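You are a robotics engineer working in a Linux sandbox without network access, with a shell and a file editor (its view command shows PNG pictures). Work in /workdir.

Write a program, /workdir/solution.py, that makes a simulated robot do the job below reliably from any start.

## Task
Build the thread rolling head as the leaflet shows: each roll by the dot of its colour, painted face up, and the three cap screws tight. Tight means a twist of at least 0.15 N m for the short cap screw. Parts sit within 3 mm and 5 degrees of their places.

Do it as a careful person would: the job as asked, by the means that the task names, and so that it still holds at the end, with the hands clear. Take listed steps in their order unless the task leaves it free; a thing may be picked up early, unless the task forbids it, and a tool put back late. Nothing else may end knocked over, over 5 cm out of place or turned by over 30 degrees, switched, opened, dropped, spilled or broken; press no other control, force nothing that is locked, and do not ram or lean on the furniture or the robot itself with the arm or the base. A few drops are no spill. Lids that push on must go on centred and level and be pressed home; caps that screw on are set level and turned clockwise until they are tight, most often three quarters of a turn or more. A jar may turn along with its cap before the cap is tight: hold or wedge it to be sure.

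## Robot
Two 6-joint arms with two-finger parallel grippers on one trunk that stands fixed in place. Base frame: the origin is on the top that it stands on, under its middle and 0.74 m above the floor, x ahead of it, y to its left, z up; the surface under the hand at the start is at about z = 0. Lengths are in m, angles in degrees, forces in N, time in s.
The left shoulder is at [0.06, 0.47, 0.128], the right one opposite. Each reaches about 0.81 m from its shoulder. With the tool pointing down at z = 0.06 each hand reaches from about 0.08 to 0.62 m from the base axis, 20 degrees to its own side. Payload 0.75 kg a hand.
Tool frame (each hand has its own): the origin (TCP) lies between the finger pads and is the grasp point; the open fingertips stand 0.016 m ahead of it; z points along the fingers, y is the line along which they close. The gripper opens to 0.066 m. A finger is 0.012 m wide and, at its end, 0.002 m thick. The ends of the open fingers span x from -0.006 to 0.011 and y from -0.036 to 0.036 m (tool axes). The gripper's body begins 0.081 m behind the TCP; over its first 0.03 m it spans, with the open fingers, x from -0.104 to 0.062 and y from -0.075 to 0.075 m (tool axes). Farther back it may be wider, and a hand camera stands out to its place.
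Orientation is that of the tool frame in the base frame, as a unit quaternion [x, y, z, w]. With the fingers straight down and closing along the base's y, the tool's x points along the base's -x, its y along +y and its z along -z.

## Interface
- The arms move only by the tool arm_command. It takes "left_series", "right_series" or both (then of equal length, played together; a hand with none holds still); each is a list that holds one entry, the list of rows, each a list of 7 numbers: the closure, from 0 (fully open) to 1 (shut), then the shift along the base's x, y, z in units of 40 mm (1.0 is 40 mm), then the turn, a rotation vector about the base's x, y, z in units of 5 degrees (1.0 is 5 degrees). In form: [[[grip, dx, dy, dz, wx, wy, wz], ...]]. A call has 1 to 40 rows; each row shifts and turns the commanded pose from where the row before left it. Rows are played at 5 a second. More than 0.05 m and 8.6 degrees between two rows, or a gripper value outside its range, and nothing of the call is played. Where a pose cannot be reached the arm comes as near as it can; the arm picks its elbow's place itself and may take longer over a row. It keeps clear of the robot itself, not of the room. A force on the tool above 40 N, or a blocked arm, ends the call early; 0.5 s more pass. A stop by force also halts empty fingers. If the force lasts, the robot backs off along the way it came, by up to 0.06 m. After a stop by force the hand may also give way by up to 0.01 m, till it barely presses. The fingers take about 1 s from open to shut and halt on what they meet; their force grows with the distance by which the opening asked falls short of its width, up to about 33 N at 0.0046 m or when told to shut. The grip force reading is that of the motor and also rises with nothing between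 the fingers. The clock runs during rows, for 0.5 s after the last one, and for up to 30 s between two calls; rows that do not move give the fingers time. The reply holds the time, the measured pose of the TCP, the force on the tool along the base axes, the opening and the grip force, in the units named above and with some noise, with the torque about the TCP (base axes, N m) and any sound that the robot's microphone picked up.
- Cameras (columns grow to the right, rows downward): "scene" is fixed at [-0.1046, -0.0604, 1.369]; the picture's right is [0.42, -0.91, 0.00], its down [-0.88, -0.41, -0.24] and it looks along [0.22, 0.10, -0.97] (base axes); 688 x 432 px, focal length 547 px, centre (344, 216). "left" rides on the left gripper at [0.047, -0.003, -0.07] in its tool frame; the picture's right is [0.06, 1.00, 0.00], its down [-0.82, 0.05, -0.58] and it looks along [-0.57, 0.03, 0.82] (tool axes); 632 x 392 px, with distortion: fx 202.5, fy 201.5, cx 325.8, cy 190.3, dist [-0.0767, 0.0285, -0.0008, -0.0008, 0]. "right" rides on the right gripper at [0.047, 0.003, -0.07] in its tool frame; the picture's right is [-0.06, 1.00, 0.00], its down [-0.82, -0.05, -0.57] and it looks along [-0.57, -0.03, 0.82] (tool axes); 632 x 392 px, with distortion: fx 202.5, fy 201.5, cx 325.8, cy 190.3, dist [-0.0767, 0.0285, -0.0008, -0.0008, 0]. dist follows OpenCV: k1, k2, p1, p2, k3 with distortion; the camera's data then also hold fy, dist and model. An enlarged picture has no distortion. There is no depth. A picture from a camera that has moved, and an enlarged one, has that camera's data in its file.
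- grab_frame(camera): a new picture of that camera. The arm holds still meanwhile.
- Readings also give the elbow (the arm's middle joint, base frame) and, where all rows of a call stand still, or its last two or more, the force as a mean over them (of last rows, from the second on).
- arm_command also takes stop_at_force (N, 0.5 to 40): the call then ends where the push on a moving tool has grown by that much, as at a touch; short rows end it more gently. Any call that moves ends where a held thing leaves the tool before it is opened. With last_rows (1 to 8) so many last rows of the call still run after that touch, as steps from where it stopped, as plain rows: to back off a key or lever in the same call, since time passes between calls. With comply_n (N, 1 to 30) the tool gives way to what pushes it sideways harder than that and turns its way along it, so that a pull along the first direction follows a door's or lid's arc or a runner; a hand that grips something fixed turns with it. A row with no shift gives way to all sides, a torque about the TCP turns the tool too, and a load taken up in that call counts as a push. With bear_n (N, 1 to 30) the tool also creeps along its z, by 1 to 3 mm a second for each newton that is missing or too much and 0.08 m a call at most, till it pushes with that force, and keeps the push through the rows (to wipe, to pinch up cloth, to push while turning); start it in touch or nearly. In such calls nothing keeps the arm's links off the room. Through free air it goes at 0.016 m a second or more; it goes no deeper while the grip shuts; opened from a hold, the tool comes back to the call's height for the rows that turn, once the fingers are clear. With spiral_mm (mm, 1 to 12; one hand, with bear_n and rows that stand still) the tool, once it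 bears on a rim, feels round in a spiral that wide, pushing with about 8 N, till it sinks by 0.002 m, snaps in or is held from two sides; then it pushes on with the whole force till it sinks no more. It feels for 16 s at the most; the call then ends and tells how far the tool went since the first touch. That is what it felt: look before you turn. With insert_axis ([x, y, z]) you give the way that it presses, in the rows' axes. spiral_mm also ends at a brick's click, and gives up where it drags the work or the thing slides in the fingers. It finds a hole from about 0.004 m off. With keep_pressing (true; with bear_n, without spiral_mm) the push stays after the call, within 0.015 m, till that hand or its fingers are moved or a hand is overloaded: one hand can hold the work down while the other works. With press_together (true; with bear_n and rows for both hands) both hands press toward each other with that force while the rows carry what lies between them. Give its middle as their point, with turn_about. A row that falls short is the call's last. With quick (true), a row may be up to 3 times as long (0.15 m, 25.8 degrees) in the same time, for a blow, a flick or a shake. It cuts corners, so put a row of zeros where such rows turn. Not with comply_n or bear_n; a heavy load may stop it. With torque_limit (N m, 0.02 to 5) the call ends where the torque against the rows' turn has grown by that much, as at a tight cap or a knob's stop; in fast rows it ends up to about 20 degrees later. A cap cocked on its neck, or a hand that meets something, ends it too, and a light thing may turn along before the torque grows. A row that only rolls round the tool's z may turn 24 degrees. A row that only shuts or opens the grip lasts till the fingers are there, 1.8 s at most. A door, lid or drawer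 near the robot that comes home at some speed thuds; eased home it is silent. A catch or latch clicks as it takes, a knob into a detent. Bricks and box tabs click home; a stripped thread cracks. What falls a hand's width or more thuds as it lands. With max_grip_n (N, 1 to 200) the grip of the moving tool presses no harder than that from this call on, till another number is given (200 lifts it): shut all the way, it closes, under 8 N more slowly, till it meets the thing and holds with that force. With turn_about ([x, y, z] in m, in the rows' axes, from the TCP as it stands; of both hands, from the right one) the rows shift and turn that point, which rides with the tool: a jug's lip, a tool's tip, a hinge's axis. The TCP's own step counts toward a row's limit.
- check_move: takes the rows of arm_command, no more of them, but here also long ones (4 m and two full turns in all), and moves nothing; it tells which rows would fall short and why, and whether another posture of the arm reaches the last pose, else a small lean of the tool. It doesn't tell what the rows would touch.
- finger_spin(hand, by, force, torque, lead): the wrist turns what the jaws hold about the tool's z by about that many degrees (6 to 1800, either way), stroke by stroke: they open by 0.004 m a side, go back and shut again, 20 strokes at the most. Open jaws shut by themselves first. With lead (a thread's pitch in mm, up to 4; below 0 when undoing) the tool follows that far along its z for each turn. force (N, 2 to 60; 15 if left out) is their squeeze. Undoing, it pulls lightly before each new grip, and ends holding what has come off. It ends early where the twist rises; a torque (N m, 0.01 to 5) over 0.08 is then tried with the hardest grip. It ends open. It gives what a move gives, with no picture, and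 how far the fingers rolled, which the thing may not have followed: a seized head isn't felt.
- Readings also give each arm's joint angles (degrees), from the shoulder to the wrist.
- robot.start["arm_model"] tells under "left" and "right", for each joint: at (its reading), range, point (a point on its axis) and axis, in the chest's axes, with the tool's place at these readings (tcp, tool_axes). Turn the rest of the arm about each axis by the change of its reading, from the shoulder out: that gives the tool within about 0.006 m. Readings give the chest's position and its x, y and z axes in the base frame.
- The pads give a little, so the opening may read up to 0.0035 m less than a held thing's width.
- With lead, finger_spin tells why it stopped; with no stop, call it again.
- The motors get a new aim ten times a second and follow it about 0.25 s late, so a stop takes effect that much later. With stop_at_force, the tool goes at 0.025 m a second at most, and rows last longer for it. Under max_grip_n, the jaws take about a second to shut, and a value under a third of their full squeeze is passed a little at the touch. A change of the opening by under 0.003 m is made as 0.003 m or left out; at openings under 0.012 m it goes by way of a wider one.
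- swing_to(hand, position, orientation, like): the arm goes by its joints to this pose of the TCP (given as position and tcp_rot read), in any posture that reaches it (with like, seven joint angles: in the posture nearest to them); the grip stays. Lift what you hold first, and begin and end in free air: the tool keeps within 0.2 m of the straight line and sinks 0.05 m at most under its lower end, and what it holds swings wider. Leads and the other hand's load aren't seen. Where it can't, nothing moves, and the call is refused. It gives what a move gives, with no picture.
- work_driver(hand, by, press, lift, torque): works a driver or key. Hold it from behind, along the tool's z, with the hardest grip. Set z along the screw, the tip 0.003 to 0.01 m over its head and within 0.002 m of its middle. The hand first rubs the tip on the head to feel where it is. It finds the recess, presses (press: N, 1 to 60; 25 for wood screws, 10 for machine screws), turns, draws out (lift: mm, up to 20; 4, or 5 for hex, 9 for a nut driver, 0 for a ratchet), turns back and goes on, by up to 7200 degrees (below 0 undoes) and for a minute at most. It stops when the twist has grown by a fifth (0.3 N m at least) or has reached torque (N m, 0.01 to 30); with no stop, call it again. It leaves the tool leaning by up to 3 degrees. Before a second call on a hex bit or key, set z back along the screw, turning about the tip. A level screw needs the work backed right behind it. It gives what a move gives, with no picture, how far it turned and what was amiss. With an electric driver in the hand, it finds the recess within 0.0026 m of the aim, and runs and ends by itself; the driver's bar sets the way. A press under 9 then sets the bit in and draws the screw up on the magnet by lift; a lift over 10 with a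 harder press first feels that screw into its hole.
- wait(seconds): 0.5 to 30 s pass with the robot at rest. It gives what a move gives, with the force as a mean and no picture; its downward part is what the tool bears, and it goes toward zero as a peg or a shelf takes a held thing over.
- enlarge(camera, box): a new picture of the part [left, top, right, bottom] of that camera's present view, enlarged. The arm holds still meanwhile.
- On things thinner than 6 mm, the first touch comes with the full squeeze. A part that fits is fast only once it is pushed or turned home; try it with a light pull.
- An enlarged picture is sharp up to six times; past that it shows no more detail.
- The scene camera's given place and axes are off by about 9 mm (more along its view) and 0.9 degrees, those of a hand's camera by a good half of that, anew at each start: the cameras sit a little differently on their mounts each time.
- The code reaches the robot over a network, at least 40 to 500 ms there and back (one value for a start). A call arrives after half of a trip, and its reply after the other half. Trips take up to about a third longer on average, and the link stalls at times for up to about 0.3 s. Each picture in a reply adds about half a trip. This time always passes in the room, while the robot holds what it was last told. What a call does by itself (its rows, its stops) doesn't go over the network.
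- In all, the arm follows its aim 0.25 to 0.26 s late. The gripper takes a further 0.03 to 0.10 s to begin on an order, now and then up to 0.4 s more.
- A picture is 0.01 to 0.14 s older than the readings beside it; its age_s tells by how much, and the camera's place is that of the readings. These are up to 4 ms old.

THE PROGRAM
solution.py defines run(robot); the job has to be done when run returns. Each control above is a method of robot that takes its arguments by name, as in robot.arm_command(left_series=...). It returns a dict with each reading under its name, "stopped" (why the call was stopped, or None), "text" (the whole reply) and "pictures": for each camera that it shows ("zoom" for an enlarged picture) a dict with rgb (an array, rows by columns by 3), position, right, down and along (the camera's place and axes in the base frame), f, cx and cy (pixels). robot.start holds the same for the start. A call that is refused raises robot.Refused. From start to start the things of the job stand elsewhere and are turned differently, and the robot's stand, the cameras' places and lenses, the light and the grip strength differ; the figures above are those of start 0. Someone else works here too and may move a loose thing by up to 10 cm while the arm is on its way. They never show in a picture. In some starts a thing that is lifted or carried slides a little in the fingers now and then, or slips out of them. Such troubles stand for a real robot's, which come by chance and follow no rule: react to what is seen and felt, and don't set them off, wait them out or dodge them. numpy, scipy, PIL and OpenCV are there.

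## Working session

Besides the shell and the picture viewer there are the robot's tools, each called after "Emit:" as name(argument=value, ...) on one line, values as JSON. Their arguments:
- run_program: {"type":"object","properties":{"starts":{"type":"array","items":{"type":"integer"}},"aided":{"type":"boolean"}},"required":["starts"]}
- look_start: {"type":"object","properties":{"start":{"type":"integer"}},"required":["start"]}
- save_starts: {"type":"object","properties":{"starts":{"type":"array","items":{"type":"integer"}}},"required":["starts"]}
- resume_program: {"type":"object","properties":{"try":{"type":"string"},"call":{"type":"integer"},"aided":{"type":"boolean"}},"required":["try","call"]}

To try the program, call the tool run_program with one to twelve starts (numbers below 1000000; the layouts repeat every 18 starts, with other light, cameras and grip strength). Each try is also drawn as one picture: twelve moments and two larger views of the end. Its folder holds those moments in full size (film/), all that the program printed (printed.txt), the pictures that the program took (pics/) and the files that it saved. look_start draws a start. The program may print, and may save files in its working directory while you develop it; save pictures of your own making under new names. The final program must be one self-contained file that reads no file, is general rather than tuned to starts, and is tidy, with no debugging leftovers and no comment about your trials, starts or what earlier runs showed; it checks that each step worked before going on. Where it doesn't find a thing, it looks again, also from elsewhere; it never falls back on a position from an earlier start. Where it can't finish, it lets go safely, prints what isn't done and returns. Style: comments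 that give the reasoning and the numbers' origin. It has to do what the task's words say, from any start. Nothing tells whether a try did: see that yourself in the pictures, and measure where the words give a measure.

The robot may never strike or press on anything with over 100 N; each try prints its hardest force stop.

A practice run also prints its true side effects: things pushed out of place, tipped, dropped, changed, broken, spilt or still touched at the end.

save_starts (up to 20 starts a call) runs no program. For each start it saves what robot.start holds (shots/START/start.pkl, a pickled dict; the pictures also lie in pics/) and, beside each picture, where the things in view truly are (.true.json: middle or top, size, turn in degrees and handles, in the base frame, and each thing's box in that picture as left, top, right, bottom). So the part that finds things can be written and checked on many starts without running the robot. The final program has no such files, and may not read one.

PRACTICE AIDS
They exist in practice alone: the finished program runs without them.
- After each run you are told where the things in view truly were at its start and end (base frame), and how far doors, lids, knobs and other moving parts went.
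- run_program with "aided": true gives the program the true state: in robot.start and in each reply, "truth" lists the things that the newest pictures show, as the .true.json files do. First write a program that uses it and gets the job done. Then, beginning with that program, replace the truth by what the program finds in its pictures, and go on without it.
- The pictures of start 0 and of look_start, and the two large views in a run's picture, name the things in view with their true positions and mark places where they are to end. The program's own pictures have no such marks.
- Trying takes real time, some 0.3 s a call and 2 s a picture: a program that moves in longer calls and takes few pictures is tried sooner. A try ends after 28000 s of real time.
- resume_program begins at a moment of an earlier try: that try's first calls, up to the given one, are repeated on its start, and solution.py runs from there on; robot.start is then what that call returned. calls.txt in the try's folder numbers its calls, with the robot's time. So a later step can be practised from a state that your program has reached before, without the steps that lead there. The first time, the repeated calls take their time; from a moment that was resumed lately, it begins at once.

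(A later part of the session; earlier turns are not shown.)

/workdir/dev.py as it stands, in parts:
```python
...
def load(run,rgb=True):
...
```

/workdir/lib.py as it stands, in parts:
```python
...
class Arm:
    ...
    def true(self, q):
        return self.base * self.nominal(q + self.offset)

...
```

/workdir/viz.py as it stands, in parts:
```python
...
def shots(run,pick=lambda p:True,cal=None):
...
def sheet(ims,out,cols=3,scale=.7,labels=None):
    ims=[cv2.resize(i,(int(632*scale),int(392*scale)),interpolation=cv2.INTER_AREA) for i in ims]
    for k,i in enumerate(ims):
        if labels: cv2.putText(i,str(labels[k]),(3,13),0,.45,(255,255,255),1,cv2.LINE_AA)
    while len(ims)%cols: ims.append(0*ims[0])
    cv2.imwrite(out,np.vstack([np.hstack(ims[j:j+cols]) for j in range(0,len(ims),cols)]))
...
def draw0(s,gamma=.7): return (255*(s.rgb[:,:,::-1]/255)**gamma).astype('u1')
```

```bash
cd /workdir && cat src/p2_vision.py src/p3_shapes.py
```

```text
# ---------------------------------------------------------------- pictures

# Colours are handled as logarithms: brightness, red over green and blue over green. Exposure and
# colour cast then only add constants, which the green mat of the bench gives away.
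MAT = np.array([0.0, -0.42, -0.20])         # the mat's own colour in neutral light
ANY, BRIGHTER, DARKER = np.zeros(3), np.array([1.0, 0, 0]), np.array([-1.0, 0, 0])


def opposed(v):
    """Red, green and blue as their mean, red less green and blue less green."""
    return np.dstack([v.mean(2), v[..., 0] - v[..., 1], v[..., 2] - v[..., 1]])


class View:
    """What a hand's camera would see with the tool at some pose."""

    def __init__(self, arm, tool):
        self.arm, self.opening, self.held = arm, arm.opening, arm.held
        self.f, self.size = arm.lens["f"], np.array(VIEW)
        self.centre = self.size / 2
        self.locate(tool)

    def locate(self, tool):
        self.tool, self.camera = tool, tool * self.arm.mount
        self.fingers = [s.at(tool) for s in fingers(self.opening)]
        self.load = [s.at(tool) for s in self.held.solids] if self.held else []
        self.margin = (1.2 if self.arm.calibrated else 9) * MM      # round the fingers

    def project(self, points):
        v = (np.asarray(points) - self.camera.p) @ self.camera.R
        return v[..., :2] / np.maximum(v[..., 2:], 1e-3) * self.f + self.centre

    def rays(self, pixels):
        v = (np.asarray(pixels, float) - self.centre) / self.f
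        return unit(np.concatenate([v, np.ones_like(v[..., :1])], -1) @ self.camera.R.T)

    def on_level(self, pixels, z):
        """Where the pixels' lines of sight meet the level z."""
        rays = self.rays(pixels)
        return self.camera.p + rays * (z - self.camera.p[2]) / np.minimum(rays[..., 2:], -0.05)

    def scale(self, point):
        """Pixels per metre at a point."""
        return self.f / max((point - self.camera.p) @ self.camera.axis, 0.02)

    def sees(self, points, solids=(), past_load=False):
        """Which points are in the picture and not hidden by the hand, its load or the solids."""
        pixels = self.project(points)
        seen = np.all((pixels > 3) & (pixels < self.size - 4), -1)
        for solid in self.fingers + ([] if past_load else self.load):
            seen &= ~solid.hides(self.camera.p, points, self.margin)
        for solid in solids:
            seen &= ~solid.hides(self.camera.p, points)
        return seen

    def visible(self, shape, pose, solids=(), past_load=False):
        """The visible edge points of a shape, and their share of its outline."""
        outline = shape.outline(pose.inverse()(self.camera.p))
        seen = self.sees(pose(outline[:, 0]), list(solids) + [s.at(pose) for s in shape.hiding], past_load)
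        return outline[seen], seen.mean()


class Shot(View):
    """An enlarged picture of a hand's camera."""

    def __init__(self, picture, arm):
        self.q = arm.angles_of(picture)
        super().__init__(arm, arm.true(self.q))
        self.f, self.centre = picture["f"], np.array([picture["cx"], picture["cy"]]) - 0.5
        smooth = cv2.GaussianBlur(np.asarray(picture["rgb"], np.float32), (0, 0), 0.9) + 8
        self.size = np.array(smooth.shape[1::-1])
        self.colours = opposed(np.log(smooth))
        _, red, blue = self.balance()
        # Edges are located on plain values: in logarithms they would shift toward the dark side.
        self.plain = opposed(smooth / np.exp(np.float32([red, 0, blue])))
        self.rgb = picture["rgb"]; self.fits = []; arm.robot.shot(self)  #DBG

    def balance(self):
        """Shift the colours so that the mat gets its own; keep the last shift if little is seen."""
        sample = self.colours[::4, ::4].reshape(-1, 3)
        known = self.arm.cast
        c = sample - (0 if known is None else known)
        wide = 0.22 if known is None else 0.10
        mat = (np.abs(c[:, 1] - MAT[1]) < wide) & (np.abs(c[:, 2] - MAT[2]) < wide) & (sample[:, 0] > 3.9)
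        if mat.mean() > 0.1:
            shift = np.median(sample[mat], 0) - MAT
            self.arm.cast = shift if known is None else np.r_[shift[0], 0.8 * known[1:] + 0.2 * shift[1:]]
        cast = np.float32([4.8, 0, 0] if self.arm.cast is None else self.arm.cast)
        self.colours -= cast
        return cast

    def sample(self, pixels, image=None):
        pixels = np.atleast_3d(np.float32(pixels))
        return cv2.remap(self.colours if image is None else image, pixels[..., 0], pixels[..., 1],
                         cv2.INTER_LINEAR, borderMode=cv2.BORDER_REPLICATE)

    def share(self, paint, points, solids=(), past_load=False):
        """The share of the points in view that have this colour; NaN if hardly any are in view."""
        seen = self.sees(points, solids, past_load)
        if seen.mean() < 0.25:
            return np.nan
        return is_paint(paint, self.sample(self.project(points[seen])[None])[0]).mean()

    def mask(self, paint):
        """The pixels of one colour, but for those on the hand and its load."""
        free = np.ones(self.size[::-1], np.uint8)
        for solid in self.fingers + self.load:
            front = solid.corners[(solid.corners - self.camera.p) @ self.camera.axis > 0.015]
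            hull = cv2.convexHull(np.clip(self.project(front), -9000, 9000).astype(np.int32))
            cv2.fillConvexPoly(free, hull, 0)
        free = cv2.distanceTransform(free, cv2.DIST_L2, 3) > self.scale(self.tool.p) * self.margin
        return is_paint(paint, self.colours) & free

    def blobs(self, mask, z, least, most):
        """Connected patches of a mask, as they would lie on the level z, if their area (mm^2) fits."""
        count, labels, stats, _ = cv2.connectedComponentsWithStats(mask.astype(np.uint8))
        found = []
        for i in np.flatnonzero(stats[1:, 4] >= 12) + 1:
            x, y, w, h, _ = stats[i]
            pixels = np.argwhere(labels[y:y + h, x:x + w] == i)[:, ::-1] + (x, y)
            points = self.on_level(pixels, z)
            depth = (points - self.camera.p) @ self.camera.axis
            areas = depth**3 / self.f**2 / max(self.camera.p[2] - z, 0.01) / MM**2
            if least <= areas.sum() <= most:
                found.append(Blob(points, areas, pixels))
        return found


class Blob:
    def __init__(self, points, areas, pixels):
        self.points, self.pixels, self.area = points, pixels, areas.sum()
        self.centre = areas @ points / self.area
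        spread, axes = np.linalg.eigh(np.cov(points[:, :2].T, aweights=areas))
        self.width, self.length = np.sqrt(12 * np.maximum(spread, 0))   # of a rectangle that wide
        self.yaw = np.arctan2(axes[1, 1], axes[0, 1])


def is_paint(paint, colours):
    """The colour classes, with brightness counted from the mat's."""
    light, red, blue = np.moveaxis(colours, -1, 0)
    if paint == "red":
        return (red > 0.5) & (red - blue > 0.5) & (blue > -0.5) & (light > -0.9)
    if paint == "yellow":
        return (blue < -0.5) & (red > -0.03) & (red < 0.55) & (light > -0.6)
    if paint == "blue":
        return (blue > 0.27) & (blue - red > 0.55) & (light > -0.8)
    if paint == "grey":
        return (np.abs(red) < 0.2) & (blue > -0.14) & (blue < 0.22) & (light > -0.6)
    if paint == "pale":
        return (np.abs(red) < 0.2) & (blue > -0.14) & (blue < 0.22) & (light > -0.1)
    if paint == "black":
        return light < -0.7
    return (np.abs(red - MAT[1]) < 0.17) & (np.abs(blue - MAT[2]) < 0.14) & (light > -0.7)


# ---------------------------------------------------------------- fitting shapes to edges
# An outline is an array of edge points, each of four rows: place, tangent, outward direction and
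# the change of colour to expect on the way out (zero: any).

def circle(radius, z, centre=(0, 0), change=ANY, count=24):
    """A level circle, in mm."""
    a = (np.arange(count) + 0.5) * 2 * np.pi / count
    out = heading(a)
    return np.stack([(radius * out + (centre[0], centre[1], z)) * MM, heading(a + np.pi / 2), out,
                     np.broadcast_to(change, out.shape)], 1)


def stretch(a, b, out, change=ANY, count=8):
    """A straight edge, in mm."""
    a, b = np.array(a, float), np.array(b, float)
    places = (a + ((np.arange(count) + 0.5) / count)[:, None] * (b - a)) * MM
    return np.stack(np.broadcast_arrays(places, unit(b - a), unit(out), change), 1)


def polygon(corners, z, change=ANY, spacing=4.0):
    """A level polygon with its corners counter-clockwise, in mm."""
    corners = np.c_[corners, np.full(len(corners), z)]
    return np.vstack([stretch(a, b, np.cross(b - a, EZ), change, int(length(b - a) / spacing) + 1)
                      for a, b in zip(corners, np.roll(corners, -1, 0))])


def silhouette(profile, eye, change=ANY):
    """The contour that a turned part shows to an eye (in m, in the part's frame). The profile
    lists radius and height (in mm) from the middle of its underside to the middle of its top."""
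    profile, eye, edges = np.array(profile, float), eye / MM, []
    steps = unit(np.diff(profile, axis=0))
    for (r, z), before, after in zip(profile[1:], steps, steps[1:]):
        if before[0] * after[1] <= before[1] * after[0]:
            continue                                    # a hollow corner shows no contour
        ring = circle(r, z, change=change, count=int(3 * r) + 12)
        normals = [dz * ring[:, 2] - dr * EZ for dr, dz in (before, after)]
        faces = [np.sum(n * (eye - ring[:, 0] / MM), 1) > 0 for n in normals]
        ring[:, 2] = unit(normals[0] + normals[1])
        edges.append(ring[faces[0] != faces[1]])
    for (r, z0), (r1, z1) in zip(profile, profile[1:]):
        if r == r1 and r < length(eye[:2]):
            sides = heading(np.arctan2(eye[1], eye[0]) + np.array([1, -1]) * np.arccos(r / length(eye[:2])))
            count = int((z1 - z0) / 1.5 * length(unit(eye)[:2])) + 1
            edges += [stretch(r * s + z0 * EZ, r * s + z1 * EZ, s, change, count) for s in sides]
    return np.vstack(edges)


def trace(shot, pose, outline):
    """An outline's pixels and their outward normals."""
    points = pose(outline[:, 0])
    pixels = shot.project(points)
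    along, out = (shot.project(points + 1e-4 * outline[:, k] @ pose.R.T) - pixels for k in (1, 2))
    normals = unit(along[:, ::-1] * (1, -1))
    return pixels, normals * np.where(np.sum(normals * out, 1) < 0, -1, 1)[:, None]


def steepness(shot, pixels, normals, changes, offsets):
    """How fast the colour changes as expected at offsets along the normals, per pixel and as a
    share of the brightness there."""
    line = pixels[:, None] + offsets[:, None] * normals[:, None]
    ahead, behind = (shot.sample(line + side * normals[:, None], shot.plain) for side in (1, -1))
    change = (ahead - behind) / (ahead + behind)[..., :1].mean(1, keepdims=True)
    return np.where(changes.any(1)[:, None], np.einsum("ijk,ik->ij", change, changes), length(change))


EDGE = 0.022        # a change per pixel that stands well clear of the pictures' grain


def best_shift(shot, pose, outline, reach):
    """The pose shifted across the line of sight, by up to reach, to where most edges agree."""
    pixels, normals = trace(shot, pose, outline)
    scale = shot.scale(pose(outline[:, 0].mean(0)))
    step = max(1.5, reach * scale / 16)
    grid = np.arange(-reach * scale, reach * scale + step / 2, step)
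    shifts = np.stack(np.meshgrid(grid, grid), -1).reshape(-1, 2)
    blurred = cv2.GaussianBlur(shot.colours, (0, 0), step / 2)
    places = pixels + shifts[:, None]
    change = shot.sample(places + normals * step, blurred) - shot.sample(places - normals * step, blurred)
    changes = outline[:, 3]
    strength = np.where(changes.any(1), np.sum(change * changes, -1), length(change))
    votes = np.clip(strength, -0.1, 0.3).mean(1) * (1 - 0.1 * length(shifts) / (reach * scale))
    return shifts[np.argmax(votes)]


def fit(shot, shape, start, sigma, reach=2 * MM, search=0.0, solids=(), in_hand=False):
    """Move a shape from the pose start until its outline lies on the picture's edges.

    sigma says how far it may stray along and about the base's axes (in hand: the tool's). reach
    is how far off an edge may be at first, search how far to look for the shape as a whole before
    that. The solids may hide pieces of it.
    """
    sigma, pivot = np.asarray(sigma, float), start(shape.middle)
    axes = shot.tool.R if in_hand else np.eye(3)

    def placed(x):
        R = turn(axes @ x[3:])
        return Pose(pivot + axes @ x[:3] + R @ (start.p - pivot), R @ start.R)

    def misses(x):
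        return np.sum((shot.project(placed(x)(outline[:, 0])) - targets) * normals, 1)

    def improved(x, weights, soft):
        """One Gauss-Newton step toward the targets; misses above soft (px) count for little."""
        base = misses(x)
        J = np.stack([(misses(x + 1e-5 * e) - base) / 1e-5 for e in np.eye(6)], 1)
        step = np.zeros(6)
        for k in range(4):
            w = weights / (1 + ((base + J @ step) / (soft * (2 if k == 0 else 1)))**2) / max(soft, 1)**2
            step = -np.linalg.solve(J.T @ (J * w[:, None]) + np.diag(sigma**-2), J.T @ (w * base) + x / sigma**2)
        return x + step

    x, scale = np.zeros(6), shot.scale(pivot)
    for width in [0] * bool(search) + list(np.geomspace(max(reach * scale, 2.5), max(0.4 * MM * scale, 2.0), 4)):
        outline, seen = shot.visible(shape, placed(x), solids, in_hand)
        if len(outline) < 8:
            return Thing(shape, start, 0.0, seen)
        pixels, normals = trace(shot, placed(x), outline)
        if not width:
            targets = pixels + best_shift(shot, start, outline, search)
            x = improved(x, 1e3, 30)
            continue
        # Each edge point goes for the steepest change near it, located between the samples.
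        offsets = np.arange(-width, width + 0.25, 0.5)
        steep = steepness(shot, pixels, normals, outline[:, 3], offsets)
        peak = (steep[:, 1:-1] >= steep[:, :-2]) & (steep[:, 1:-1] >= steep[:, 2:])
        liking = np.sqrt(np.maximum(steep[:, 1:-1], 0)) * peak * np.exp(-0.5 * (offsets[1:-1] / width)**2)
        k, i = np.argmax(liking, 1) + 1, np.arange(len(outline))
        a, b, c = steep[i, k - 1], steep[i, k], steep[i, k + 1]
        offset = offsets[k] + 0.5 * np.clip(0.5 * (a - c) / np.minimum(a - 2 * b + c, -1e-9), -1, 1)
        weights = np.clip(b / EDGE - 0.4, 0, 1) * peak[i, k - 1]
        targets = pixels + offset[:, None] * normals
        x = improved(x, weights, width / 3)
    good = weights * (np.abs(misses(x)) < max(1.0, 0.3 * MM * scale))
    shot.fits.append((shot.project(placed(x)(outline[:, 0])), good))  #DBG
    return Thing(shape, placed(x), good.mean(), seen, scale)


# ---------------------------------------------------------------- shapes
# Sizes are in mm, measured on close pictures. Each part's frame has its origin in the middle of
# its underside and z up, as the part sits in the finished head.

def taper(*sections):
    """A solid through rectangles, each given as z, (x from, to), (y from, to), in mm."""
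    return Solid(np.array([(x, y, z) for z, xs, ys in sections for x in xs for y in ys]) * MM)


# The hand in the tool frame. The fingers close in toward their tips, so that is where they pinch.
FINGER = taper((16, (-2, 9), (0, 2.5)), (-35, (-24, 24), (4, 24)), (-52, (-30, 28), (6, 28)),
               (-81, (-22, 22), (8, 28)))
PINCH = np.array([3.0, 0, 13]) * MM
HAND = [brick((-24, 24), (-75, 75), (-111, -79)),           # the rail
        brick((20, 64), (-12, 12), (-90, -64)),             # the camera
        brick((-110, -20), (-26, 26), (-140, -88)),         # the housing opposite it
        drum(38, -240, -110, count=8)]                      # the wrist


def fingers(opening):
    return [FINGER.at(Pose(side * opening / 2 * EY, np.diag([1, side, 1]))) for side in (1, -1)]


class Shape:
    """What a kind of thing looks like and what room it takes.

    top and under are the edges on its upper and lower faces, profile is that of a turned part
    (contour: how its colour differs from the mat's), and hiding are solids that may hide its own
    edges. A part to be handled has the width that the fingers grip, at the height grip.
    """

    def __init__(self, name, solids, top=(), under=(), profile=None, contour=ANY, hiding=(), width=0, grip=0):
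        self.name, self.solids, self.hiding = name, list(solids), list(hiding)
        self.top, self.under = (np.vstack([np.zeros((0, 4, 3)), *edges]) for edges in (top, under))
        self.profile, self.contour = profile, contour
        self.width, self.grip = width * MM, grip * MM * EZ
        self.corners = np.vstack([s.corners for s in self.solids])
        self.height = self.corners[:, 2].max()
        self.middle = self.height / 2 * EZ

    def outline(self, eye):
        edges = [self.top[self.top[:, 0, 2] < eye[2]], self.under[self.under[:, 0, 2] > eye[2]]]
        return np.vstack(edges + ([silhouette(self.profile, eye, self.contour)] if self.profile else []))

    @cached_property
    def skin(self):
        return np.vstack([s.skin(5 * MM) for s in self.solids])


class Thing:
    """A shape at a pose. If it comes from a picture, support is the share of its visible outline
    that lies on real edges, seen the share that is visible, and scale the pixels per metre."""

    def __init__(self, shape, pose, support=0.0, seen=0.0, scale=0.0):
        self.shape, self.pose, self.support, self.seen = shape, pose, support, seen
        self.quality = support**2 * seen * scale
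        self.centre = pose(shape.middle)

    @cached_property
    def solids(self):
        return [s.at(self.pose) for s in self.shape.solids]

    @cached_property
    def obstacles(self):
        """Its solids down to the bench: what is clear of these can go straight up."""
        return [s.with_shadow() for s in self.solids]


BODY_TOP, POST_TOP = 34.0, 69.2
JOURNAL, SPINDLE_LENGTH, RING_HEIGHT, ROLL_HEIGHT, PLATE_TOP, SHANK = 13.0, 61.0, 8.5, 26.0, 8.0, 20.0
BLOCK_TOP, BLOCK_FLOOR = 22.0, 5.0
THIRDS = np.arange(3) * 2 * np.pi / 3
PAINTS = ("red", "blue", "yellow")      # the dots, counter-clockwise from the body's x
DOTS, SEATS, POSTS = (r * heading(THIRDS)[:, :2] for r in (49, 28, -45))
# The way from grey or green toward each colour: brightness, red less green, blue less green.
TOWARD = {"red": unit([0, 1, 0.1]), "blue": unit([0, -0.3, 1]), "yellow": unit([0.3, 0.4, -0.9]),
          "grey": unit([0, 0.9, 0.4])}

BODY = Shape("body", [drum(57, 0, BODY_TOP)] + [drum(7.7, BODY_TOP, POST_TOP, c) for c in POSTS],
             top=[circle(55.85, BODY_TOP, count=72), circle(12.8, BODY_TOP, change=BRIGHTER)]
             + [circle(6.0, BODY_TOP, c, -TOWARD[paint]) for c, paint in zip(DOTS, PAINTS)]
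             + [circle(6.05, BODY_TOP, c, BRIGHTER) for c in SEATS]
             + [circle(r, POST_TOP, c, change) for c in POSTS for r, change in ((7.5, DARKER), (4.85, BRIGHTER))],
             hiding=[drum(8, BODY_TOP, POST_TOP - 1, c) for c in POSTS])

SPINDLE = Shape("spindle", [drum(7, JOURNAL, 48), drum(5, 0, SPINDLE_LENGTH)],
                top=[circle(3.8, SPINDLE_LENGTH)], under=[circle(3.8, 0)],
                profile=[(0, 0), (3.8, 0), (4.9, 1.1), (4.9, 13), (6.2, 13), (6.9, 13.7), (6.9, 47.3), (6.2, 48),
                         (4.9, 48), (4.9, 59.9), (3.8, 61), (0, 61)],
                hiding=[drum(6.7, 14, 47), drum(4.7, 1.5, 59.5)], width=13.8, grip=35)

RING = Shape("ring", [drum(13, 0, RING_HEIGHT)],
             top=[circle(12.5, RING_HEIGHT, change=-TOWARD["yellow"], count=40),
                  circle(8.0, RING_HEIGHT, change=TOWARD["yellow"], count=40)], width=25.8, grip=5)

ROLLS = [Shape(paint + " roll", [drum(18, 0, ROLL_HEIGHT)],
               top=[circle(15.45, ROLL_HEIGHT, change=-TOWARD[paint], count=48),
                    circle(8.5, ROLL_HEIGHT, change=TOWARD[paint], count=40)],
               under=[circle(7.2, 0, change=BRIGHTER, count=40)],
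               profile=[(0, 0), (15.6, 0), (17.9, 2.5), (17.9, 23.5), (15.6, 26), (0, 26)],
               contour=-TOWARD["grey"], width=35.8, grip=17) for paint in PAINTS]

# A flat corner beside each spindle's hole, a blunt one round each screw's.
PLATE_CORNERS = np.array([(about(EZ, a + b) @ (x, y, 0))[:2] for a in THIRDS for b, x, y in
                          ((0, 40.1, 0), (np.pi / 3, 53.9, -6), (np.pi / 3, 55.55, 0), (np.pi / 3, 53.9, 6))])
PLATE = Shape("plate", [Solid(np.array([(*c, z) for c in PLATE_CORNERS for z in (0, PLATE_TOP)]) * MM),
                        drum(18.2, PLATE_TOP, 22)],
              top=[polygon(PLATE_CORNERS, PLATE_TOP, DARKER)] + [circle(4.75, PLATE_TOP, c, BRIGHTER) for c in POSTS]
              + [circle(5.45, PLATE_TOP, c, BRIGHTER) for c in SEATS],
              profile=[(0, PLATE_TOP), (18.1, PLATE_TOP), (18.1, 22), (0, 22)], contour=BRIGHTER,
              hiding=[drum(17.6, PLATE_TOP + 0.5, 21.5)], width=36.2, grip=14)

SCREW = Shape("screw", [drum(6.6, SHANK, 28), drum(4, 0, SHANK)],
              profile=[(0, 0), (2.4, 0), (3.75, 1.5), (3.75, 20), (6.1, 20), (6.45, 20.3), (6.45, 27.6), (6.05, 28),
                       (0, 28)],
              contour=BRIGHTER, hiding=[drum(6.2, 20.4, 27.5), drum(3.5, 1.5, 20)], width=12.9, grip=24)


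def block(name, half, holes, more=()):
    """A block with clipped corners, 44 mm wide; holes are its places for parts, along its x."""
    corners = [(half, -19), (half, 19), (half - 3, 22), (3 - half, 22),
               (-half, 19), (-half, -19), (3 - half, -22), (half - 3, -22)]
    shape = Shape(name, [brick((-half, half), (-22, 22), (0, BLOCK_TOP)), *more], [polygon(corners, BLOCK_TOP, DARKER)])
    shape.half, shape.holes = half * MM, [Pose(np.array([x, 0, BLOCK_FLOOR]) * MM) for x in holes]
    return shape


SPINDLE_BLOCK = block("spindle block", 65.8, (-44, 0, 44))
# The hex key stands in a tube at the +x end, its handle across the block; it may lean a little.
KEY = np.array([66, 0, 116]) * MM
SCREW_BLOCK = block("screw block", 87.8, (-66, -22, 22),
                    [drum(8, BLOCK_TOP, 105, (66, 0)), brick((54, 78), (-39, 39), (104, 126))])
# The leaflet leans back from its front edge (along y) on a stand.
LEAFLET = Shape("leaflet", [taper((0, (-3, 200), (-225, 225)), (3, (-3, 200), (-225, 225)), (260, (170, 200), (-225, 225)))])
# The robot's own trunk, and the stand of either arm.
TRUNK = Shape("trunk", [drum(62, 0, 600, count=8)])
STAND = Shape("arm's stand", [drum(112, 0, 15, count=12), drum(75, 0, 130, count=8)])


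def resting(shape, place, yaw=0.0, tilt=0.0):
    """The pose of a shape that rests on the bench with its middle over place, its top tilted
    toward yaw."""
    R = about(EZ, yaw) @ about(EY, tilt)
    middle = R @ shape.middle
    return Pose((place[0] - middle[0], place[1] - middle[1], -(shape.corners @ R[2]).min()), R)


SCREW_TILT = 81 * DEG       # a lying screw rests on the rim of its head and on its tip
```

```bash
cd /workdir && cat src/p4_find.py viz.py t1.py m_col.py
```

```text
# ---------------------------------------------------------------- finding things in a picture
# Colour patches propose places; a thing counts as found where its outline then fits the edges.

ON_BENCH = (0.02, 0.02, 1.0 * MM, 0.15 * DEG, 0.15 * DEG, 0.3)      # how a resting thing may stray
AT_LEVEL = (0.02, 0.02, 0.15 * MM, 0.1 * DEG, 0.1 * DEG, 0.3)       # one too small to tell its distance
ANYHOW = (0.02, 0.02, 0.02, 0.1, 0.1, 0.1)


def best_of(things, least_support, least_seen=0.3):
    """The best supported of some fits as a list of one, or an empty list."""
    things = [t for t in things if t.support >= least_support and t.seen >= least_seen]
    return sorted(things, key=lambda t: t.support * t.seen**0.3)[-1:]


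def refit(shot, shape, pose, sigma, reach, solids=()):
    """A coarse fit and a fine one after it."""
    coarse = fit(shot, shape, pose, sigma, reach, solids=solids)
    if sigma is not ANYHOW:         # the second fit must not stray from the level any farther
        coarse.pose.p[2] = pose.p[2]
    return fit(shot, shape, coarse.pose, sigma, 1.5 * MM, solids=solids) if coarse.support > 0.12 else coarse


def find_body(shot, shape=BODY, rolls=0):
    """The body by any two of its coloured marks: the dots, and the rolls that it carries."""
    marks = [[(np.r_[dot, BODY_TOP] * MM, 45, 200)] for dot in DOTS]
    for i in range(rolls):
        marks[i].append((np.r_[SEATS[i], BODY_TOP + RING_HEIGHT + ROLL_HEIGHT] * MM, 300, 750))
    seen = [[(mark, blob.centre) for mark, least, most in own for blob in shot.blobs(shot.mask(paint), mark[2], least, most)]
            for paint, own in zip(PAINTS, marks)]
    found = []
    for first, second in itertools.combinations(seen, 2):
        for (mark_a, a), (mark_b, b) in itertools.product(first, second):
            model, apart = (mark_b - mark_a)[:2], (b - a)[:2]
            size = length(model) / length(apart)
            if abs(size - 1) > 0.17:
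                continue
            R = about(EZ, np.arctan2(*apart[::-1]) - np.arctan2(*model[::-1]))
            middle = (a + b) / 2
            if not shot.arm.calibrated:             # the marks' spacing tells the distance better
                middle = shot.camera.p + (middle - shot.camera.p) * size
            pose = Pose(middle - R @ (mark_a + mark_b) / 2, R)
            found.append(refit(shot, shape, pose, ON_BENCH if shot.arm.calibrated else ANYHOW, 5 * MM))
    return best_of(found, 0.55)


def find_annuli(shot, shape, paint, area):
    """Rings and upright rolls, by their coloured faces of that area (mm^2)."""
    found = []
    for blob in shot.blobs(shot.mask(paint), shape.height, 0.5 * area, 1.9 * area):
        thing = refit(shot, shape, resting(shape, blob.centre), ON_BENCH, 4 * MM)
        face = thing.pose(rim(shape.width * 0.37, shape.height))
        if shot.share(paint, face) > 0.7:
            found += best_of([thing], 0.62, 0.5)
    return found


def find_plate(shot):
    """The plate by its black boss amid pale metal; its turn is found by trying."""
    found = []
    for blob in shot.blobs(shot.mask("black"), 17 * MM, 300, 2200):
        around = blob.centre * (1, 1, 0) + rim(31 * MM, PLATE_TOP * MM, count=24)
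        if shot.share("pale", around) > 0.35:
            found += [refit(shot, PLATE, resting(PLATE, blob.centre, yaw * DEG), ON_BENCH, 6 * MM)
                      for yaw in range(0, 120, 15)]
    return best_of(found, 0.55, 0.45)


def find_lying_screws(shot):
    found = []
    for blob in shot.blobs(shot.mask("black"), 5 * MM, 130, 600):
        if 20 * MM < blob.length < 48 * MM and shot.share("mat", blob.centre + rim(21 * MM, 0, count=24)) > 0.5:
            found += best_of([refit(shot, SCREW, resting(SCREW, blob.centre, blob.yaw + back, SCREW_TILT), AT_LEVEL, 3 * MM)
                              for back in (0, np.pi)], 0.55, 0.7)
    return found


def find_blocks(shot):
    """Both blocks, by their pale tops; the screw block's +x end is the one under the yellow handle."""
    found = []
    for blob in shot.blobs(shot.mask("pale"), BLOCK_TOP * MM, 2500, 14000):
        if not (blob.length > 0.09 and 0.025 < blob.width < 0.075):
            continue
        fits = []
        along = heading(blob.yaw)
        ends = np.percentile(blob.points @ along, (0.5, 99.5)) - blob.centre @ along
        for shape in (SPINDLE_BLOCK, SCREW_BLOCK):
            for shift in (ends[0] + shape.half, ends[1] - shape.half):      # one end may be hidden
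                fits.append(refit(shot, shape, resting(shape, blob.centre + shift * along, blob.yaw), ON_BENCH, 8 * MM))
        for thing in best_of(fits, 0.55, 0.9):
            if thing.shape is SPINDLE_BLOCK:
                found.append(thing)
                continue
            handle = KEY + np.outer(np.linspace(-0.025, 0.025, 9), EY)
            for pose in (thing.pose, thing.pose * flat(0, 0, 0, np.pi)):
                if shot.share("yellow", pose(handle)) > 0.5:
                    found.append(Thing(SCREW_BLOCK, pose, thing.support, thing.seen, shot.scale(thing.centre)))
    return found


def find_standing(shot, holder):
    """The spindles or screws that stand in a block's holes."""
    found = []
    for hole in holder.shape.holes:
        pose = holder.pose * hole
        if holder.shape is SPINDLE_BLOCK:
            thing = fit(shot, SPINDLE, pose, (1 * MM, 1 * MM) + AT_LEVEL[2:], 2.5 * MM, solids=holder.solids)
            found += best_of([thing], 0.45, 0.25)
        elif shot.share("black", pose(rim(5 * MM, SCREW.height)), holder.solids[1:]) > 0.7:
            thing = fit(shot, SCREW, pose, (1 * MM, 1 * MM) + AT_LEVEL[2:], 2.5 * MM, solids=holder.solids)
            found += best_of([thing], 0.55, 0.2)
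    return found


def find_leaflet(shots):
    """The leaflet by its front edge: the longest straight line, about across the bench, at which
    the mat turns to paper. It stands behind the parts, more than 0.42 m out."""
    x, y = np.meshgrid(np.arange(0.42, 0.68, 2 * MM), np.arange(-0.4, 0.6, 5 * MM), indexing="ij")
    grid, edge = np.dstack([x, y, 0 * x]), np.zeros(x.shape, bool)
    for shot in shots:
        colours = shot.sample(shot.project(grid))
        seen = shot.sees(grid.reshape(-1, 3)).reshape(x.shape)
        mat, paper = (is_paint(paint, colours) & seen for paint in ("mat", "pale"))
        edge[4:-4] |= mat[:-8] & paper[5:-3] & ~paper[4:-4] & ~mat[8:]
    points, lines = grid[edge], []
    for yaw in np.arange(-20, 20) * DEG:
        for distance in np.arange(0.40, 0.70, 2 * MM):
            lines.append((np.abs(points @ heading(yaw) - distance) < 4 * MM, yaw, distance))
    on, yaw, distance = max(lines, key=lambda line: line[0].sum())
    if on.sum() < 30:
        return []
    across = np.percentile(points[on] @ heading(yaw + np.pi / 2), (1, 99))
    # Where less than its width was seen, it may stand either way from that.
    return [Thing(LEAFLET, flat(0, 0, 0, yaw) * flat(distance, middle), 1, 1, 1)
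            for middle in (across[0] + 0.21, across[1] - 0.21)]


def find_loose(shot):
    """All the parts and blocks on the bench that a picture shows."""
    found = find_annuli(shot, RING, "yellow", 290) + find_plate(shot) + find_lying_screws(shot) + find_blocks(shot)
    for shape, paint in zip(ROLLS, PAINTS):
        found += find_annuli(shot, shape, paint, 520)
    return found
from lib import *; from dev import *
def shots(run,pick=lambda p:True,cal=None):
    lg,notes,ps=load(run); A={h:Arm(Fake(lg),h) for h in ('left','right')}; out=[]
    C=pickle.load(open('v/cals.pkl','rb')).get(run,{})
    for i,a,k in notes:
        if a[0]=='cal' and 'base' in k: C[a[1]]=k
    for h,k in (C.items() if cal!=False else ()): a=A[h]; a.offset=k['offset']; a.mount=Pose(*k['mount'][1:]); a.base=Pose(*k['base'][1:]); a.calibrated=True
    for p in ps:
        if p['cam'] not in A or not pick(p): continue
        a=A[p['cam']]; a.read(p['read']); s=Shot(p,a); s.p=p; out.append(s)
    return lg,notes,A,out
def draw(s,gamma=.8):
    im=(255*(s.rgb[:,:,::-1]/255)**gamma).astype('u1').copy()
    for px,g in getattr(s,'fits',[]):
        for (x,y),k in zip(px,g): cv2.circle(im,(int(x*8+.5),int(y*8+.5)),7,(0,255,255) if k>.5 else (0,0,255),-1,cv2.LINE_AA,3)
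    return im
def wire(im,s,solid,col=(255,255,0)):
    if ((solid.corners-s.camera.p)@s.camera.axis).min()<.005: return
    cv2.polylines(im,[cv2.convexHull(s.project(solid.corners).astype('i4'))],True,col,1,cv2.LINE_AA)
def sheet(ims,out,cols=3,scale=.7,labels=None):
    ims=[cv2.resize(i,(int(632*scale),int(392*scale)),interpolation=cv2.INTER_AREA) for i in ims]
    for k,i in enumerate(ims):
        if labels: cv2.putText(i,str(labels[k]),(3,13),0,.45,(255,255,255),1,cv2.LINE_AA)
    while len(ims)%cols: ims.append(0*ims[0])
    cv2.imwrite(out,np.vstack([np.hstack(ims[j:j+cols]) for j in range(0,len(ims),cols)]))
def truths(lg):
    T={}
    for n,kw,r,tag in lg[::-1]:
        for t in r.get('truth') or []: T[(t['name'],tuple(np.round(np.array(t['centre'])*200).tolist()))]=t
    o={}
    for (n,_),t in T.items(): o.setdefault(n,[]).append(t)
    return o

def rect(s,pose,z,half,ppm=4,grid=5):
    n=int(2*half*ppm); g=(np.arange(n)+.5)/ppm-half; X,Y=np.meshgrid(g,-g)
    px=s.project(pose(np.dstack([X,Y,0*X+z])*MM)).astype('f4'); im=cv2.remap(draw0(s),px[...,0],px[...,1],cv2.INTER_CUBIC); o=im.copy()
    for v in np.arange(-(half//grid)*grid,half,grid):
        k=int((v+half)*ppm); c=(0,0,255) if v==0 else (255,255,0) if v%(2*grid)==0 else (128,128,0); cv2.line(o,(k,0),(k,n),c,1); cv2.line(o,(0,k),(n,k),c,1)
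    return cv2.addWeighted(im,.7,o,.3,0)
def draw0(s,gamma=.7): return (255*(s.rgb[:,:,::-1]/255)**gamma).astype('u1')
from viz import *
import sys
SH={'ring':RING,'red thread':ROLLS[0],'blue thread':ROLLS[1],'yellow thread':ROLLS[2],'plate':PLATE,'cap screw':SCREW,'spindle block':SPINDLE_BLOCK,'roll spindle':SPINDLE,'hex key':SCREW_BLOCK,'body':BODY}
def truth_things(T):
    o=[]
    for t in T:
        for k,s in SH.items():
            if k in t['name']:
                c=np.array(t['centre'])
                if not any(s is s2 and length(c-c2)<.01 for s2,c2,_ in o): o.append((s,c,t))
    return o
def where(f): return f.pose(KEY) if f.shape is SCREW_BLOCK else f.centre
if __name__=='__main__':
  for run in sys.argv[1:]:
    lg,notes,A,S=shots(run,lambda p:p['tag']=='survey'); TT=truth_things(lg[0][2]['truth']); t0=time.time(); hits=[[] for _ in TT]; false=[]
    for k,s in enumerate(S):
        F=find_loose(s)+find_body(s)
        for b in [f for f in F if 'block' in f.shape.name]: F+=find_standing(s,b)
        for f in F:
            d=[length((where(f)-c)[:2]) if sh is f.shape else 9 for sh,c,_ in TT]; i=np.argmin(d)
            if d[i]<.016: hits[i].append(f.support)
            else: false.append(f"{f.shape.name}@{k}({f.centre[0]:.2f},{f.centre[1]:.2f}) {f.support:.2f}")
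    Lf=find_leaflet(S)
    print(run[5:],f'{time.time()-t0:.1f}s','leaf',[(round(l.pose.p[0],3).item(),round(l.pose.p[1],2).item()) for l in Lf],' '.join(f"{sh.name[:2]+sh.name[-1]}{len(h)}" for (sh,c,_),h in zip(TT,hits)),'MISS',[(sh.name,c[:2].tolist()) for (sh,c,_),h in zip(TT,hits) if not h],'FALSE',false)
import itertools
body=Body()
def find_body(shot):
    dots=[[b for b in shot.blobs(shot.mask(p),BODY_TOP*MM,50,200)] for p in PAINTS]; best=None
    for i,j in ((0,1),(1,2),(2,0)):
        for a,b in itertools.product(dots[i],dots[j]):
            d=b.centre-a.centre; m=(DOTS[j]-DOTS[i])*MM
            if abs(length(d)/length(m)-1)>.17: continue
            R=about(EZ,np.arctan2(d[1],d[0])-np.arctan2(m[1],m[0]))
            pose=Pose((a.centre+b.centre)/2-R@np.r_[(DOTS[i]+DOTS[j])/2,BODY_TOP]*MM,R)
            top=pose([0,0,BODY_TOP*MM]); pose=pose.shifted((top-shot.camera.p)*(length(m)/length(d)-1))
            f=fit(shot,pose,body,[.02]*3+[.1]*3,reach=5*MM,hand=8*MM); f=fit(shot,f.pose,body,[.02]*3+[.1]*3,reach=1.5*MM,hand=8*MM)
            if best is None or f.support>best.support: best=f
    return best if best and best.support>.45 else None
def go(A,pose):
    q=A.solve(pose.p,pose.R); assert not np.isnan(q[0]),pose.p
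    u=A.play(A.between(A.q,q))
    if u: print('upset',u)
CORN=np.array([[0,0,.016],[-.104,0,-.08],[.06,.075,-.08],[.06,-.075,-.08],[0,0,-.2]])
def safe(A,q,zmin=.14):
    _,w,p,Rs,_=A.chain(q); pts=p[...,None,:]+CORN@np.swapaxes(Rs,-1,-2)
    return (pts[...,2].min(-1)>zmin)&(pts[...,0].max(-1)<.5)&(pts[...,0].min(-1)>.06)
def gosafe(A,q):
    if not safe(A,A.q+np.linspace(0,1,12)[:,None]*(q-A.q),.13).all():
        s=-A.signs[0]; go(A,Pose([.27,s*.15,.28],pointing(0)))
    u=A.play(A.between(A.q,q))
    if u: print('upset',u)
LOOK=unit([-.15,0,1])
def views(A,B,n=8):
    yaw,az,tilt,d=[x.ravel() for x in np.meshgrid(np.arange(12)*30*DEG,np.arange(8)*45*DEG,np.array([12,27,42])*DEG,[.17,.24,.32,.42])]
    R=turn(heading(az)*tilt[:,None])@pointing(yaw)@about(EY,8.5*DEG)
    p=B-d[:,None]*(R@LOOK)-R@A.mount.p; q=A.solve(p,R); ok=~np.isnan(q[:,0]); q,d=q[ok],d[ok]
    ok=safe(A,q)&(np.abs(q[:,3])<75*DEG)&(q[:,4]>25*DEG)&(np.abs(q[:,5])<140*DEG); q,d=q[ok],d[ok]
    F=q*[1,1,1,1,1,.5]; far=np.ones(len(q)); out=[]
    for k in range(n):
        i=np.argmax(far/d**.7); out.append(q[i]); far=np.minimum(far,length(F-F[i])) if k else length(F-F[i])
    return sorted(out,key=lambda q:q[5])
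def calibrate(A,V):
    def res(x):
        M=A.read_mount.nudged(x[6:12]); B=flat(x[12],x[13],0,x[14]); o=[]
        for q,rel in V:
            P=A.nominal(q+x[:6])*M*rel; o+=[(P([0,0,.04])-B([0,0,.04]))/(.25*MM),rotvec(P.R@B.R.T)/(.12*DEG)]
        return np.r_[np.ravel(o),x[:6]/(np.array([.01,.6,.6,2.5,2,2.5])*DEG),x[6:9]/[.003,.003,.007],x[9:12]/(.5*DEG)]
    P=A.nominal(V[0][0])*A.read_mount*V[0][1]; x0=np.zeros(15); x0[12:]=P.p[0],P.p[1],P.yaw
    r=least_squares(res,x0,x_scale=.01); r=least_squares(res,r.x,x_scale=.01,loss='soft_l1',f_scale=2); x=r.x
    A.offset,A.mount,A.calibrated=x[:6],A.read_mount.nudged(x[6:12]),True
    A.robot.say(A.name,len(V),'rms',np.sqrt(np.mean(r.fun[:6*len(V)]**2)))
    return flat(x[12],x[13],0,x[14])
def run(robot):
    T={}
    for t in robot.start['truth']: T[t['name'],tuple(np.round(t['centre'],2))]=t
    L,Rr=Arm(robot,'left'),Arm(robot,'right'); S=[]
    robot.tag='survey'; park=lambda A:go(A,Pose([.25,-A.signs[0]*.40,.26],pointing(0)))
    park(Rr)
    for A,ys in ((L,.27),(Rr,-.16)):
        for x,lean in ((.42,10),(.33,-8),(.19,-8)):
            go(A,Pose([x,ys,.26],pointing(0,lean*DEG)))
            S+=[A.shoot(b) for b in ([10,0,350,211],[290,0,630,211])]
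        park(A)
    B=max([f for f in map(find_body,S) if f],key=lambda f:f.support*f.seen).pose([0,0,.04]); got={}
    for A in (Rr,L):
        robot.tag='cal'; V=[]
        for q in views(A,B):
            gosafe(A,q); s=A.shoot_at(B,.085); f=find_body(s)
            if f: V.append((s.q,s.camera.inverse()*f.pose))
        got[A]=calibrate(A,V); park(A)
    def res(x):
        a,b=[Pose(A.shoulder*[1,1,0],about(EZ,w))*Pose(-A.shoulder*[1,1,0])*got[A] for A,w in zip((L,Rr),x)]
        return np.r_[(a.p-b.p)[:2]/(.5*MM),wrap(a.yaw-b.yaw)/(.1*DEG),x/DEG]
    r=least_squares(res,[0,0]); robot.say('waist',r.x/DEG,r.fun)
    for A,w in zip((L,Rr),r.x): A.offset[0]+=w; robot.note('cal',A.name,offset=A.offset,mount=A.mount)
    rng=np.random.default_rng(int(B[0]*1e3)); seen=set()
    for A in (Rr,L):
        for t in T.values():
            c=np.array(t['centre']); key=(t['name'].split()[-1],t['tilt']>9)
            if (c[1]<-.03)!=(A is Rr) or key in seen: continue
            seen.add(key); robot.tag='close '+t['name']
            for k in range(2):
                for _ in range(300):
                    R=pointing(rng.uniform(-2,2)+A.signs[0]*.8)@turn(rng.normal(0,.1+.4*k,3)*[1,1,0])
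                    pose=Pose(c-(.15+max(t['size'])*.5+rng.uniform(0,.04+_*.0005))*R@LOOK-R@A.mount.p,R); q=A.solve(pose.p,R)
                    if np.isnan(q[0]) or abs(q[3])>1.2 or q[4]<.5: continue
                    pts=pose(CORN)
                    if all(((length((pts-u['centre'])[:,:2])>.06+max(u['size'][:2])/2)|(pts[:,2]>u['foot_top_z'][1]+.03)).all() for u in T.values()) and pts[:,2].min()>.05 and pts[:,0].max()<.5: break
                else: continue
                up=pose.shifted([0,0,max(0,.16-pts[:,2].min())])
                if not A.reaches(up): continue
                go(A,up); go(A,pose); A.shoot_at(c,.012+max(t['size'])*.55); go(A,up)
        robot.tag='motion'
        for k in range(3):
            goal=Pose([rng.uniform(.25,.4),-A.signs[0]*rng.uniform(0.0,.2),.16],pointing(rng.uniform(-1,1)+A.signs[0]*.8,rng.choice([0,0,.5])))
            if not(A.reaches(goal) and A.reaches(goal.shifted([0,0,.06]))): continue
            go(A,goal.shifted([0,0,.06])); E=[A.off_by(goal.shifted([0,0,.06]))]; mode=int(rng.integers(3))
            for dz in (.025,.008,.003,.003,.003,-.006,-.012):
                A.ease_to(goal.shifted([0,0,dz]),mode=mode); E.append(A.off_by(goal.shifted([0,0,dz])))
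            robot.note('motion',A.name,mode=mode,E=np.array(E))
        park(A)
```

View /workdir/start0/pics/000_scene.png

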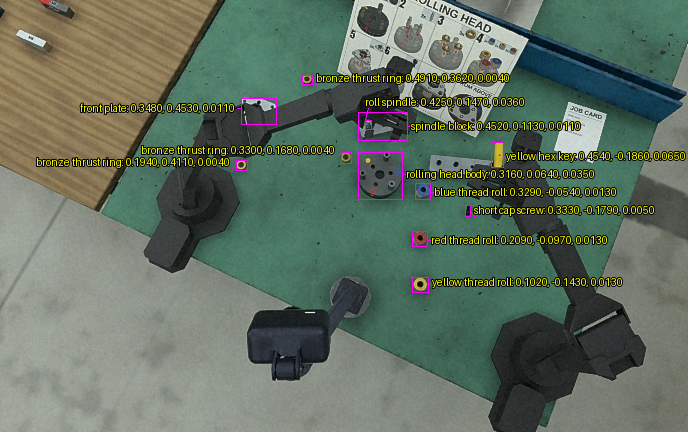

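```bash
cd /workdir && ls shots shots/0 shots/0/pics && python3 - <<'E'
import json,glob
for s in range(18):
    T={}
    for f in glob.glob(f'shots/{s}/**/*.true.json',recursive=True):
        d=json.load(open(f)); d=d if isinstance(d,list) else d.get('things',d)
        for t in d: T[t['name'],tuple(round(x,2) for x in t['centre'])]=t
    if s==0: print(list(T.values())[0])
    ab={'bronze thrust ring':'ring','rolling head body':'BODY','front plate':'plate','short cap screw':'scr','yellow hex key':'key','spindle block':'blk','roll spindle':'sp','red thread roll':'R','blue thread roll':'B','yellow thread roll':'Y'}
    print(s,' '.join(f"{ab.get(n,n)}{'^' if ab.get(n)=='scr' and t['tilt']<9 else ''}({t['centre'][0]*100:.0f},{t['centre'][1]*100:.0f})" for (n,_),t in sorted(T.items()) if ab.get(n)!='sp'))
E
```

```text
shots:
0
1
10
11
12
13
14
15
16
17
2
3
4
5
6
7
8
9

shots/0:
pics
start.pkl

shots/0/pics:
000_left.json
000_left.png
000_left.true.json
000_right.json
000_right.png
000_right.true.json
000_scene.json
000_scene.png
000_scene.true.json
{'name': 'rolling head body', 'centre': [0.316, 0.064, 0.035], 'size': [0.112, 0.112, 0.069], 'yaw': -87.0, 'tilt': 0, 'foot_top_z': [0.0, 0.069], 'box': [259, 24, 353, 127]}
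0 B(33,-5) ring(19,41) ring(33,17) ring(49,36) plate(35,45) R(21,-10) BODY(32,6) scr(33,-18) scr^(41,-6) scr^(43,-10) blk(45,11) key(45,-19) Y(10,-14)
1 B(17,2) ring(25,14) ring(28,6) ring(37,6) plate(28,43) R(14,-7) BODY(20,25) screw block(31,-14) scr(36,-1) scr(45,4) scr(46,-14) key(31,-20) Y(39,-22)
2 B(14,-7) ring(14,28) ring(26,50) ring(38,30) plate(44,40) R(13,-23) BODY(18,8) scr(17,-13) scr(28,-10) scr(32,-15) blk(31,20) key(37,-10) Y(33,-30)
3 B(16,5) ring(18,27) ring(19,34) ring(29,30) plate(53,38) R(15,-17) BODY(16,16) scr(36,10) scr(41,-18) scr^(44,-3) blk(41,22) key(44,-12) Y(28,-14)
4 B(17,-5) ring(10,14) ring(23,23) ring(31,23) plate(39,36) R(25,-12) BODY(22,11) scr(23,-2) scr(47,-7) scr(48,-14) blk(47,13) key(36,-21) Y(19,-27)
5 B(28,0) ring(13,18) ring(19,37) ring(38,-6) plate(36,38) R(20,-22) BODY(16,7) scr(26,-6) scr(36,-1) scr(38,-15) blk(31,15) key(32,-25) Y(16,-34)
6 B(26,-6) ring(16,18) ring(22,33) ring(46,20) plate(47,38) R(18,2) BODY(29,6) screw block(37,-13) scr^(37,-11) scr(43,-1) scr(54,-8) key(37,-20) Y(29,-13)
7 B(25,-13) ring(20,13) ring(24,-1) ring(24,6) plate(33,28) R(12,-20) BODY(14,27) scr(20,-12) scr(25,-25) scr(38,-19) blk(39,7) key(32,-25) Y(14,-26)
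8 B(24,0) ring(17,3) ring(37,28) ring(43,24) plate(45,39) R(14,-5) BODY(38,5) screw block(37,-13) scr(24,-8) scr(29,-16) blk(29,27) key(37,-20) Y(28,-25)
9 B(15,2) ring(24,40) ring(27,15) ring(40,36) plate(5,31) R(31,-32) BODY(26,-1) scr(20,-11) scr(31,-23) scr(36,-12) blk(39,13) key(42,-16) Y(10,-27)
10 B(25,-10) ring(16,23) ring(21,45) ring(28,22) plate(41,38) R(14,0) BODY(26,9) screw block(37,-13) scr(23,-17) scr(31,-20) scr(36,8) key(37,-20) Y(21,-26)
11 B(17,-6) ring(41,8) ring(42,21) ring(43,15) plate(26,38) R(20,-19) BODY(15,11) screw block(37,-13) scr(20,-12) scr(31,-2) scr(45,-6) key(37,-20) Y(26,-10)
12 B(16,3) ring(18,41) ring(32,18) ring(36,31) plate(51,39) R(16,-6) BODY(26,8) screw block(38,-12) scr^(39,-10) scr(45,-0) scr(46,-16) key(38,-19) Y(28,-24)
13 B(23,-2) ring(23,39) ring(28,26) ring(37,8) plate(30,52) R(19,-10) BODY(24,9) scr(43,-2) scr(45,-24) scr(46,-7) blk(43,22) key(35,-20) Y(24,-22)
14 B(23,-6) ring(9,29) ring(18,26) ring(26,35) plate(39,37) R(25,-14) BODY(27,5) scr(38,3) scr(43,13) scr(49,-2) blk(33,20) key(37,-20) Y(15,-10)
15 B(30,-5) ring(27,36) ring(51,18) plate(40,40) R(19,-6) BODY(21,10) screw block(37,-13) scr(21,-14) scr^(37,-15) scr(39,0) blk(35,12) key(37,-20) Y(14,-16)
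16 B(27,-4) ring(14,34) ring(25,18) ring(25,30) plate(40,28) R(17,-5) BODY(25,6) scr(20,-11) scr(36,0) scr(44,-4) blk(45,8) key(37,-20) Y(40,-29)
17 B(22,-4) ring(22,29) ring(24,18) ring(31,39) plate(31,49) R(19,-13) BODY(26,6) scr(38,2) scr(46,-16) scr(47,-12) blk(41,17) key(37,-20) Y(24,-19)
```

```bash
cd /workdir && python3 - <<'E'
from viz import *
ims=[];lab=[]
for run in ['runs/007_start0','runs/007_start2','runs/007_start5']:
    lg,notes,A,S=shots(run,lambda p:p['tag'] and p['tag'].startswith('close') and any(k in p['tag'] for k in ('key','block','screw')))
    for s in S: ims.append(draw0(s)); lab.append(run[-1]+s.p['tag'])
print(len(ims)); sheet(ims[:20],'v/a.png',4,.55,lab)
E
```

```text
20
```

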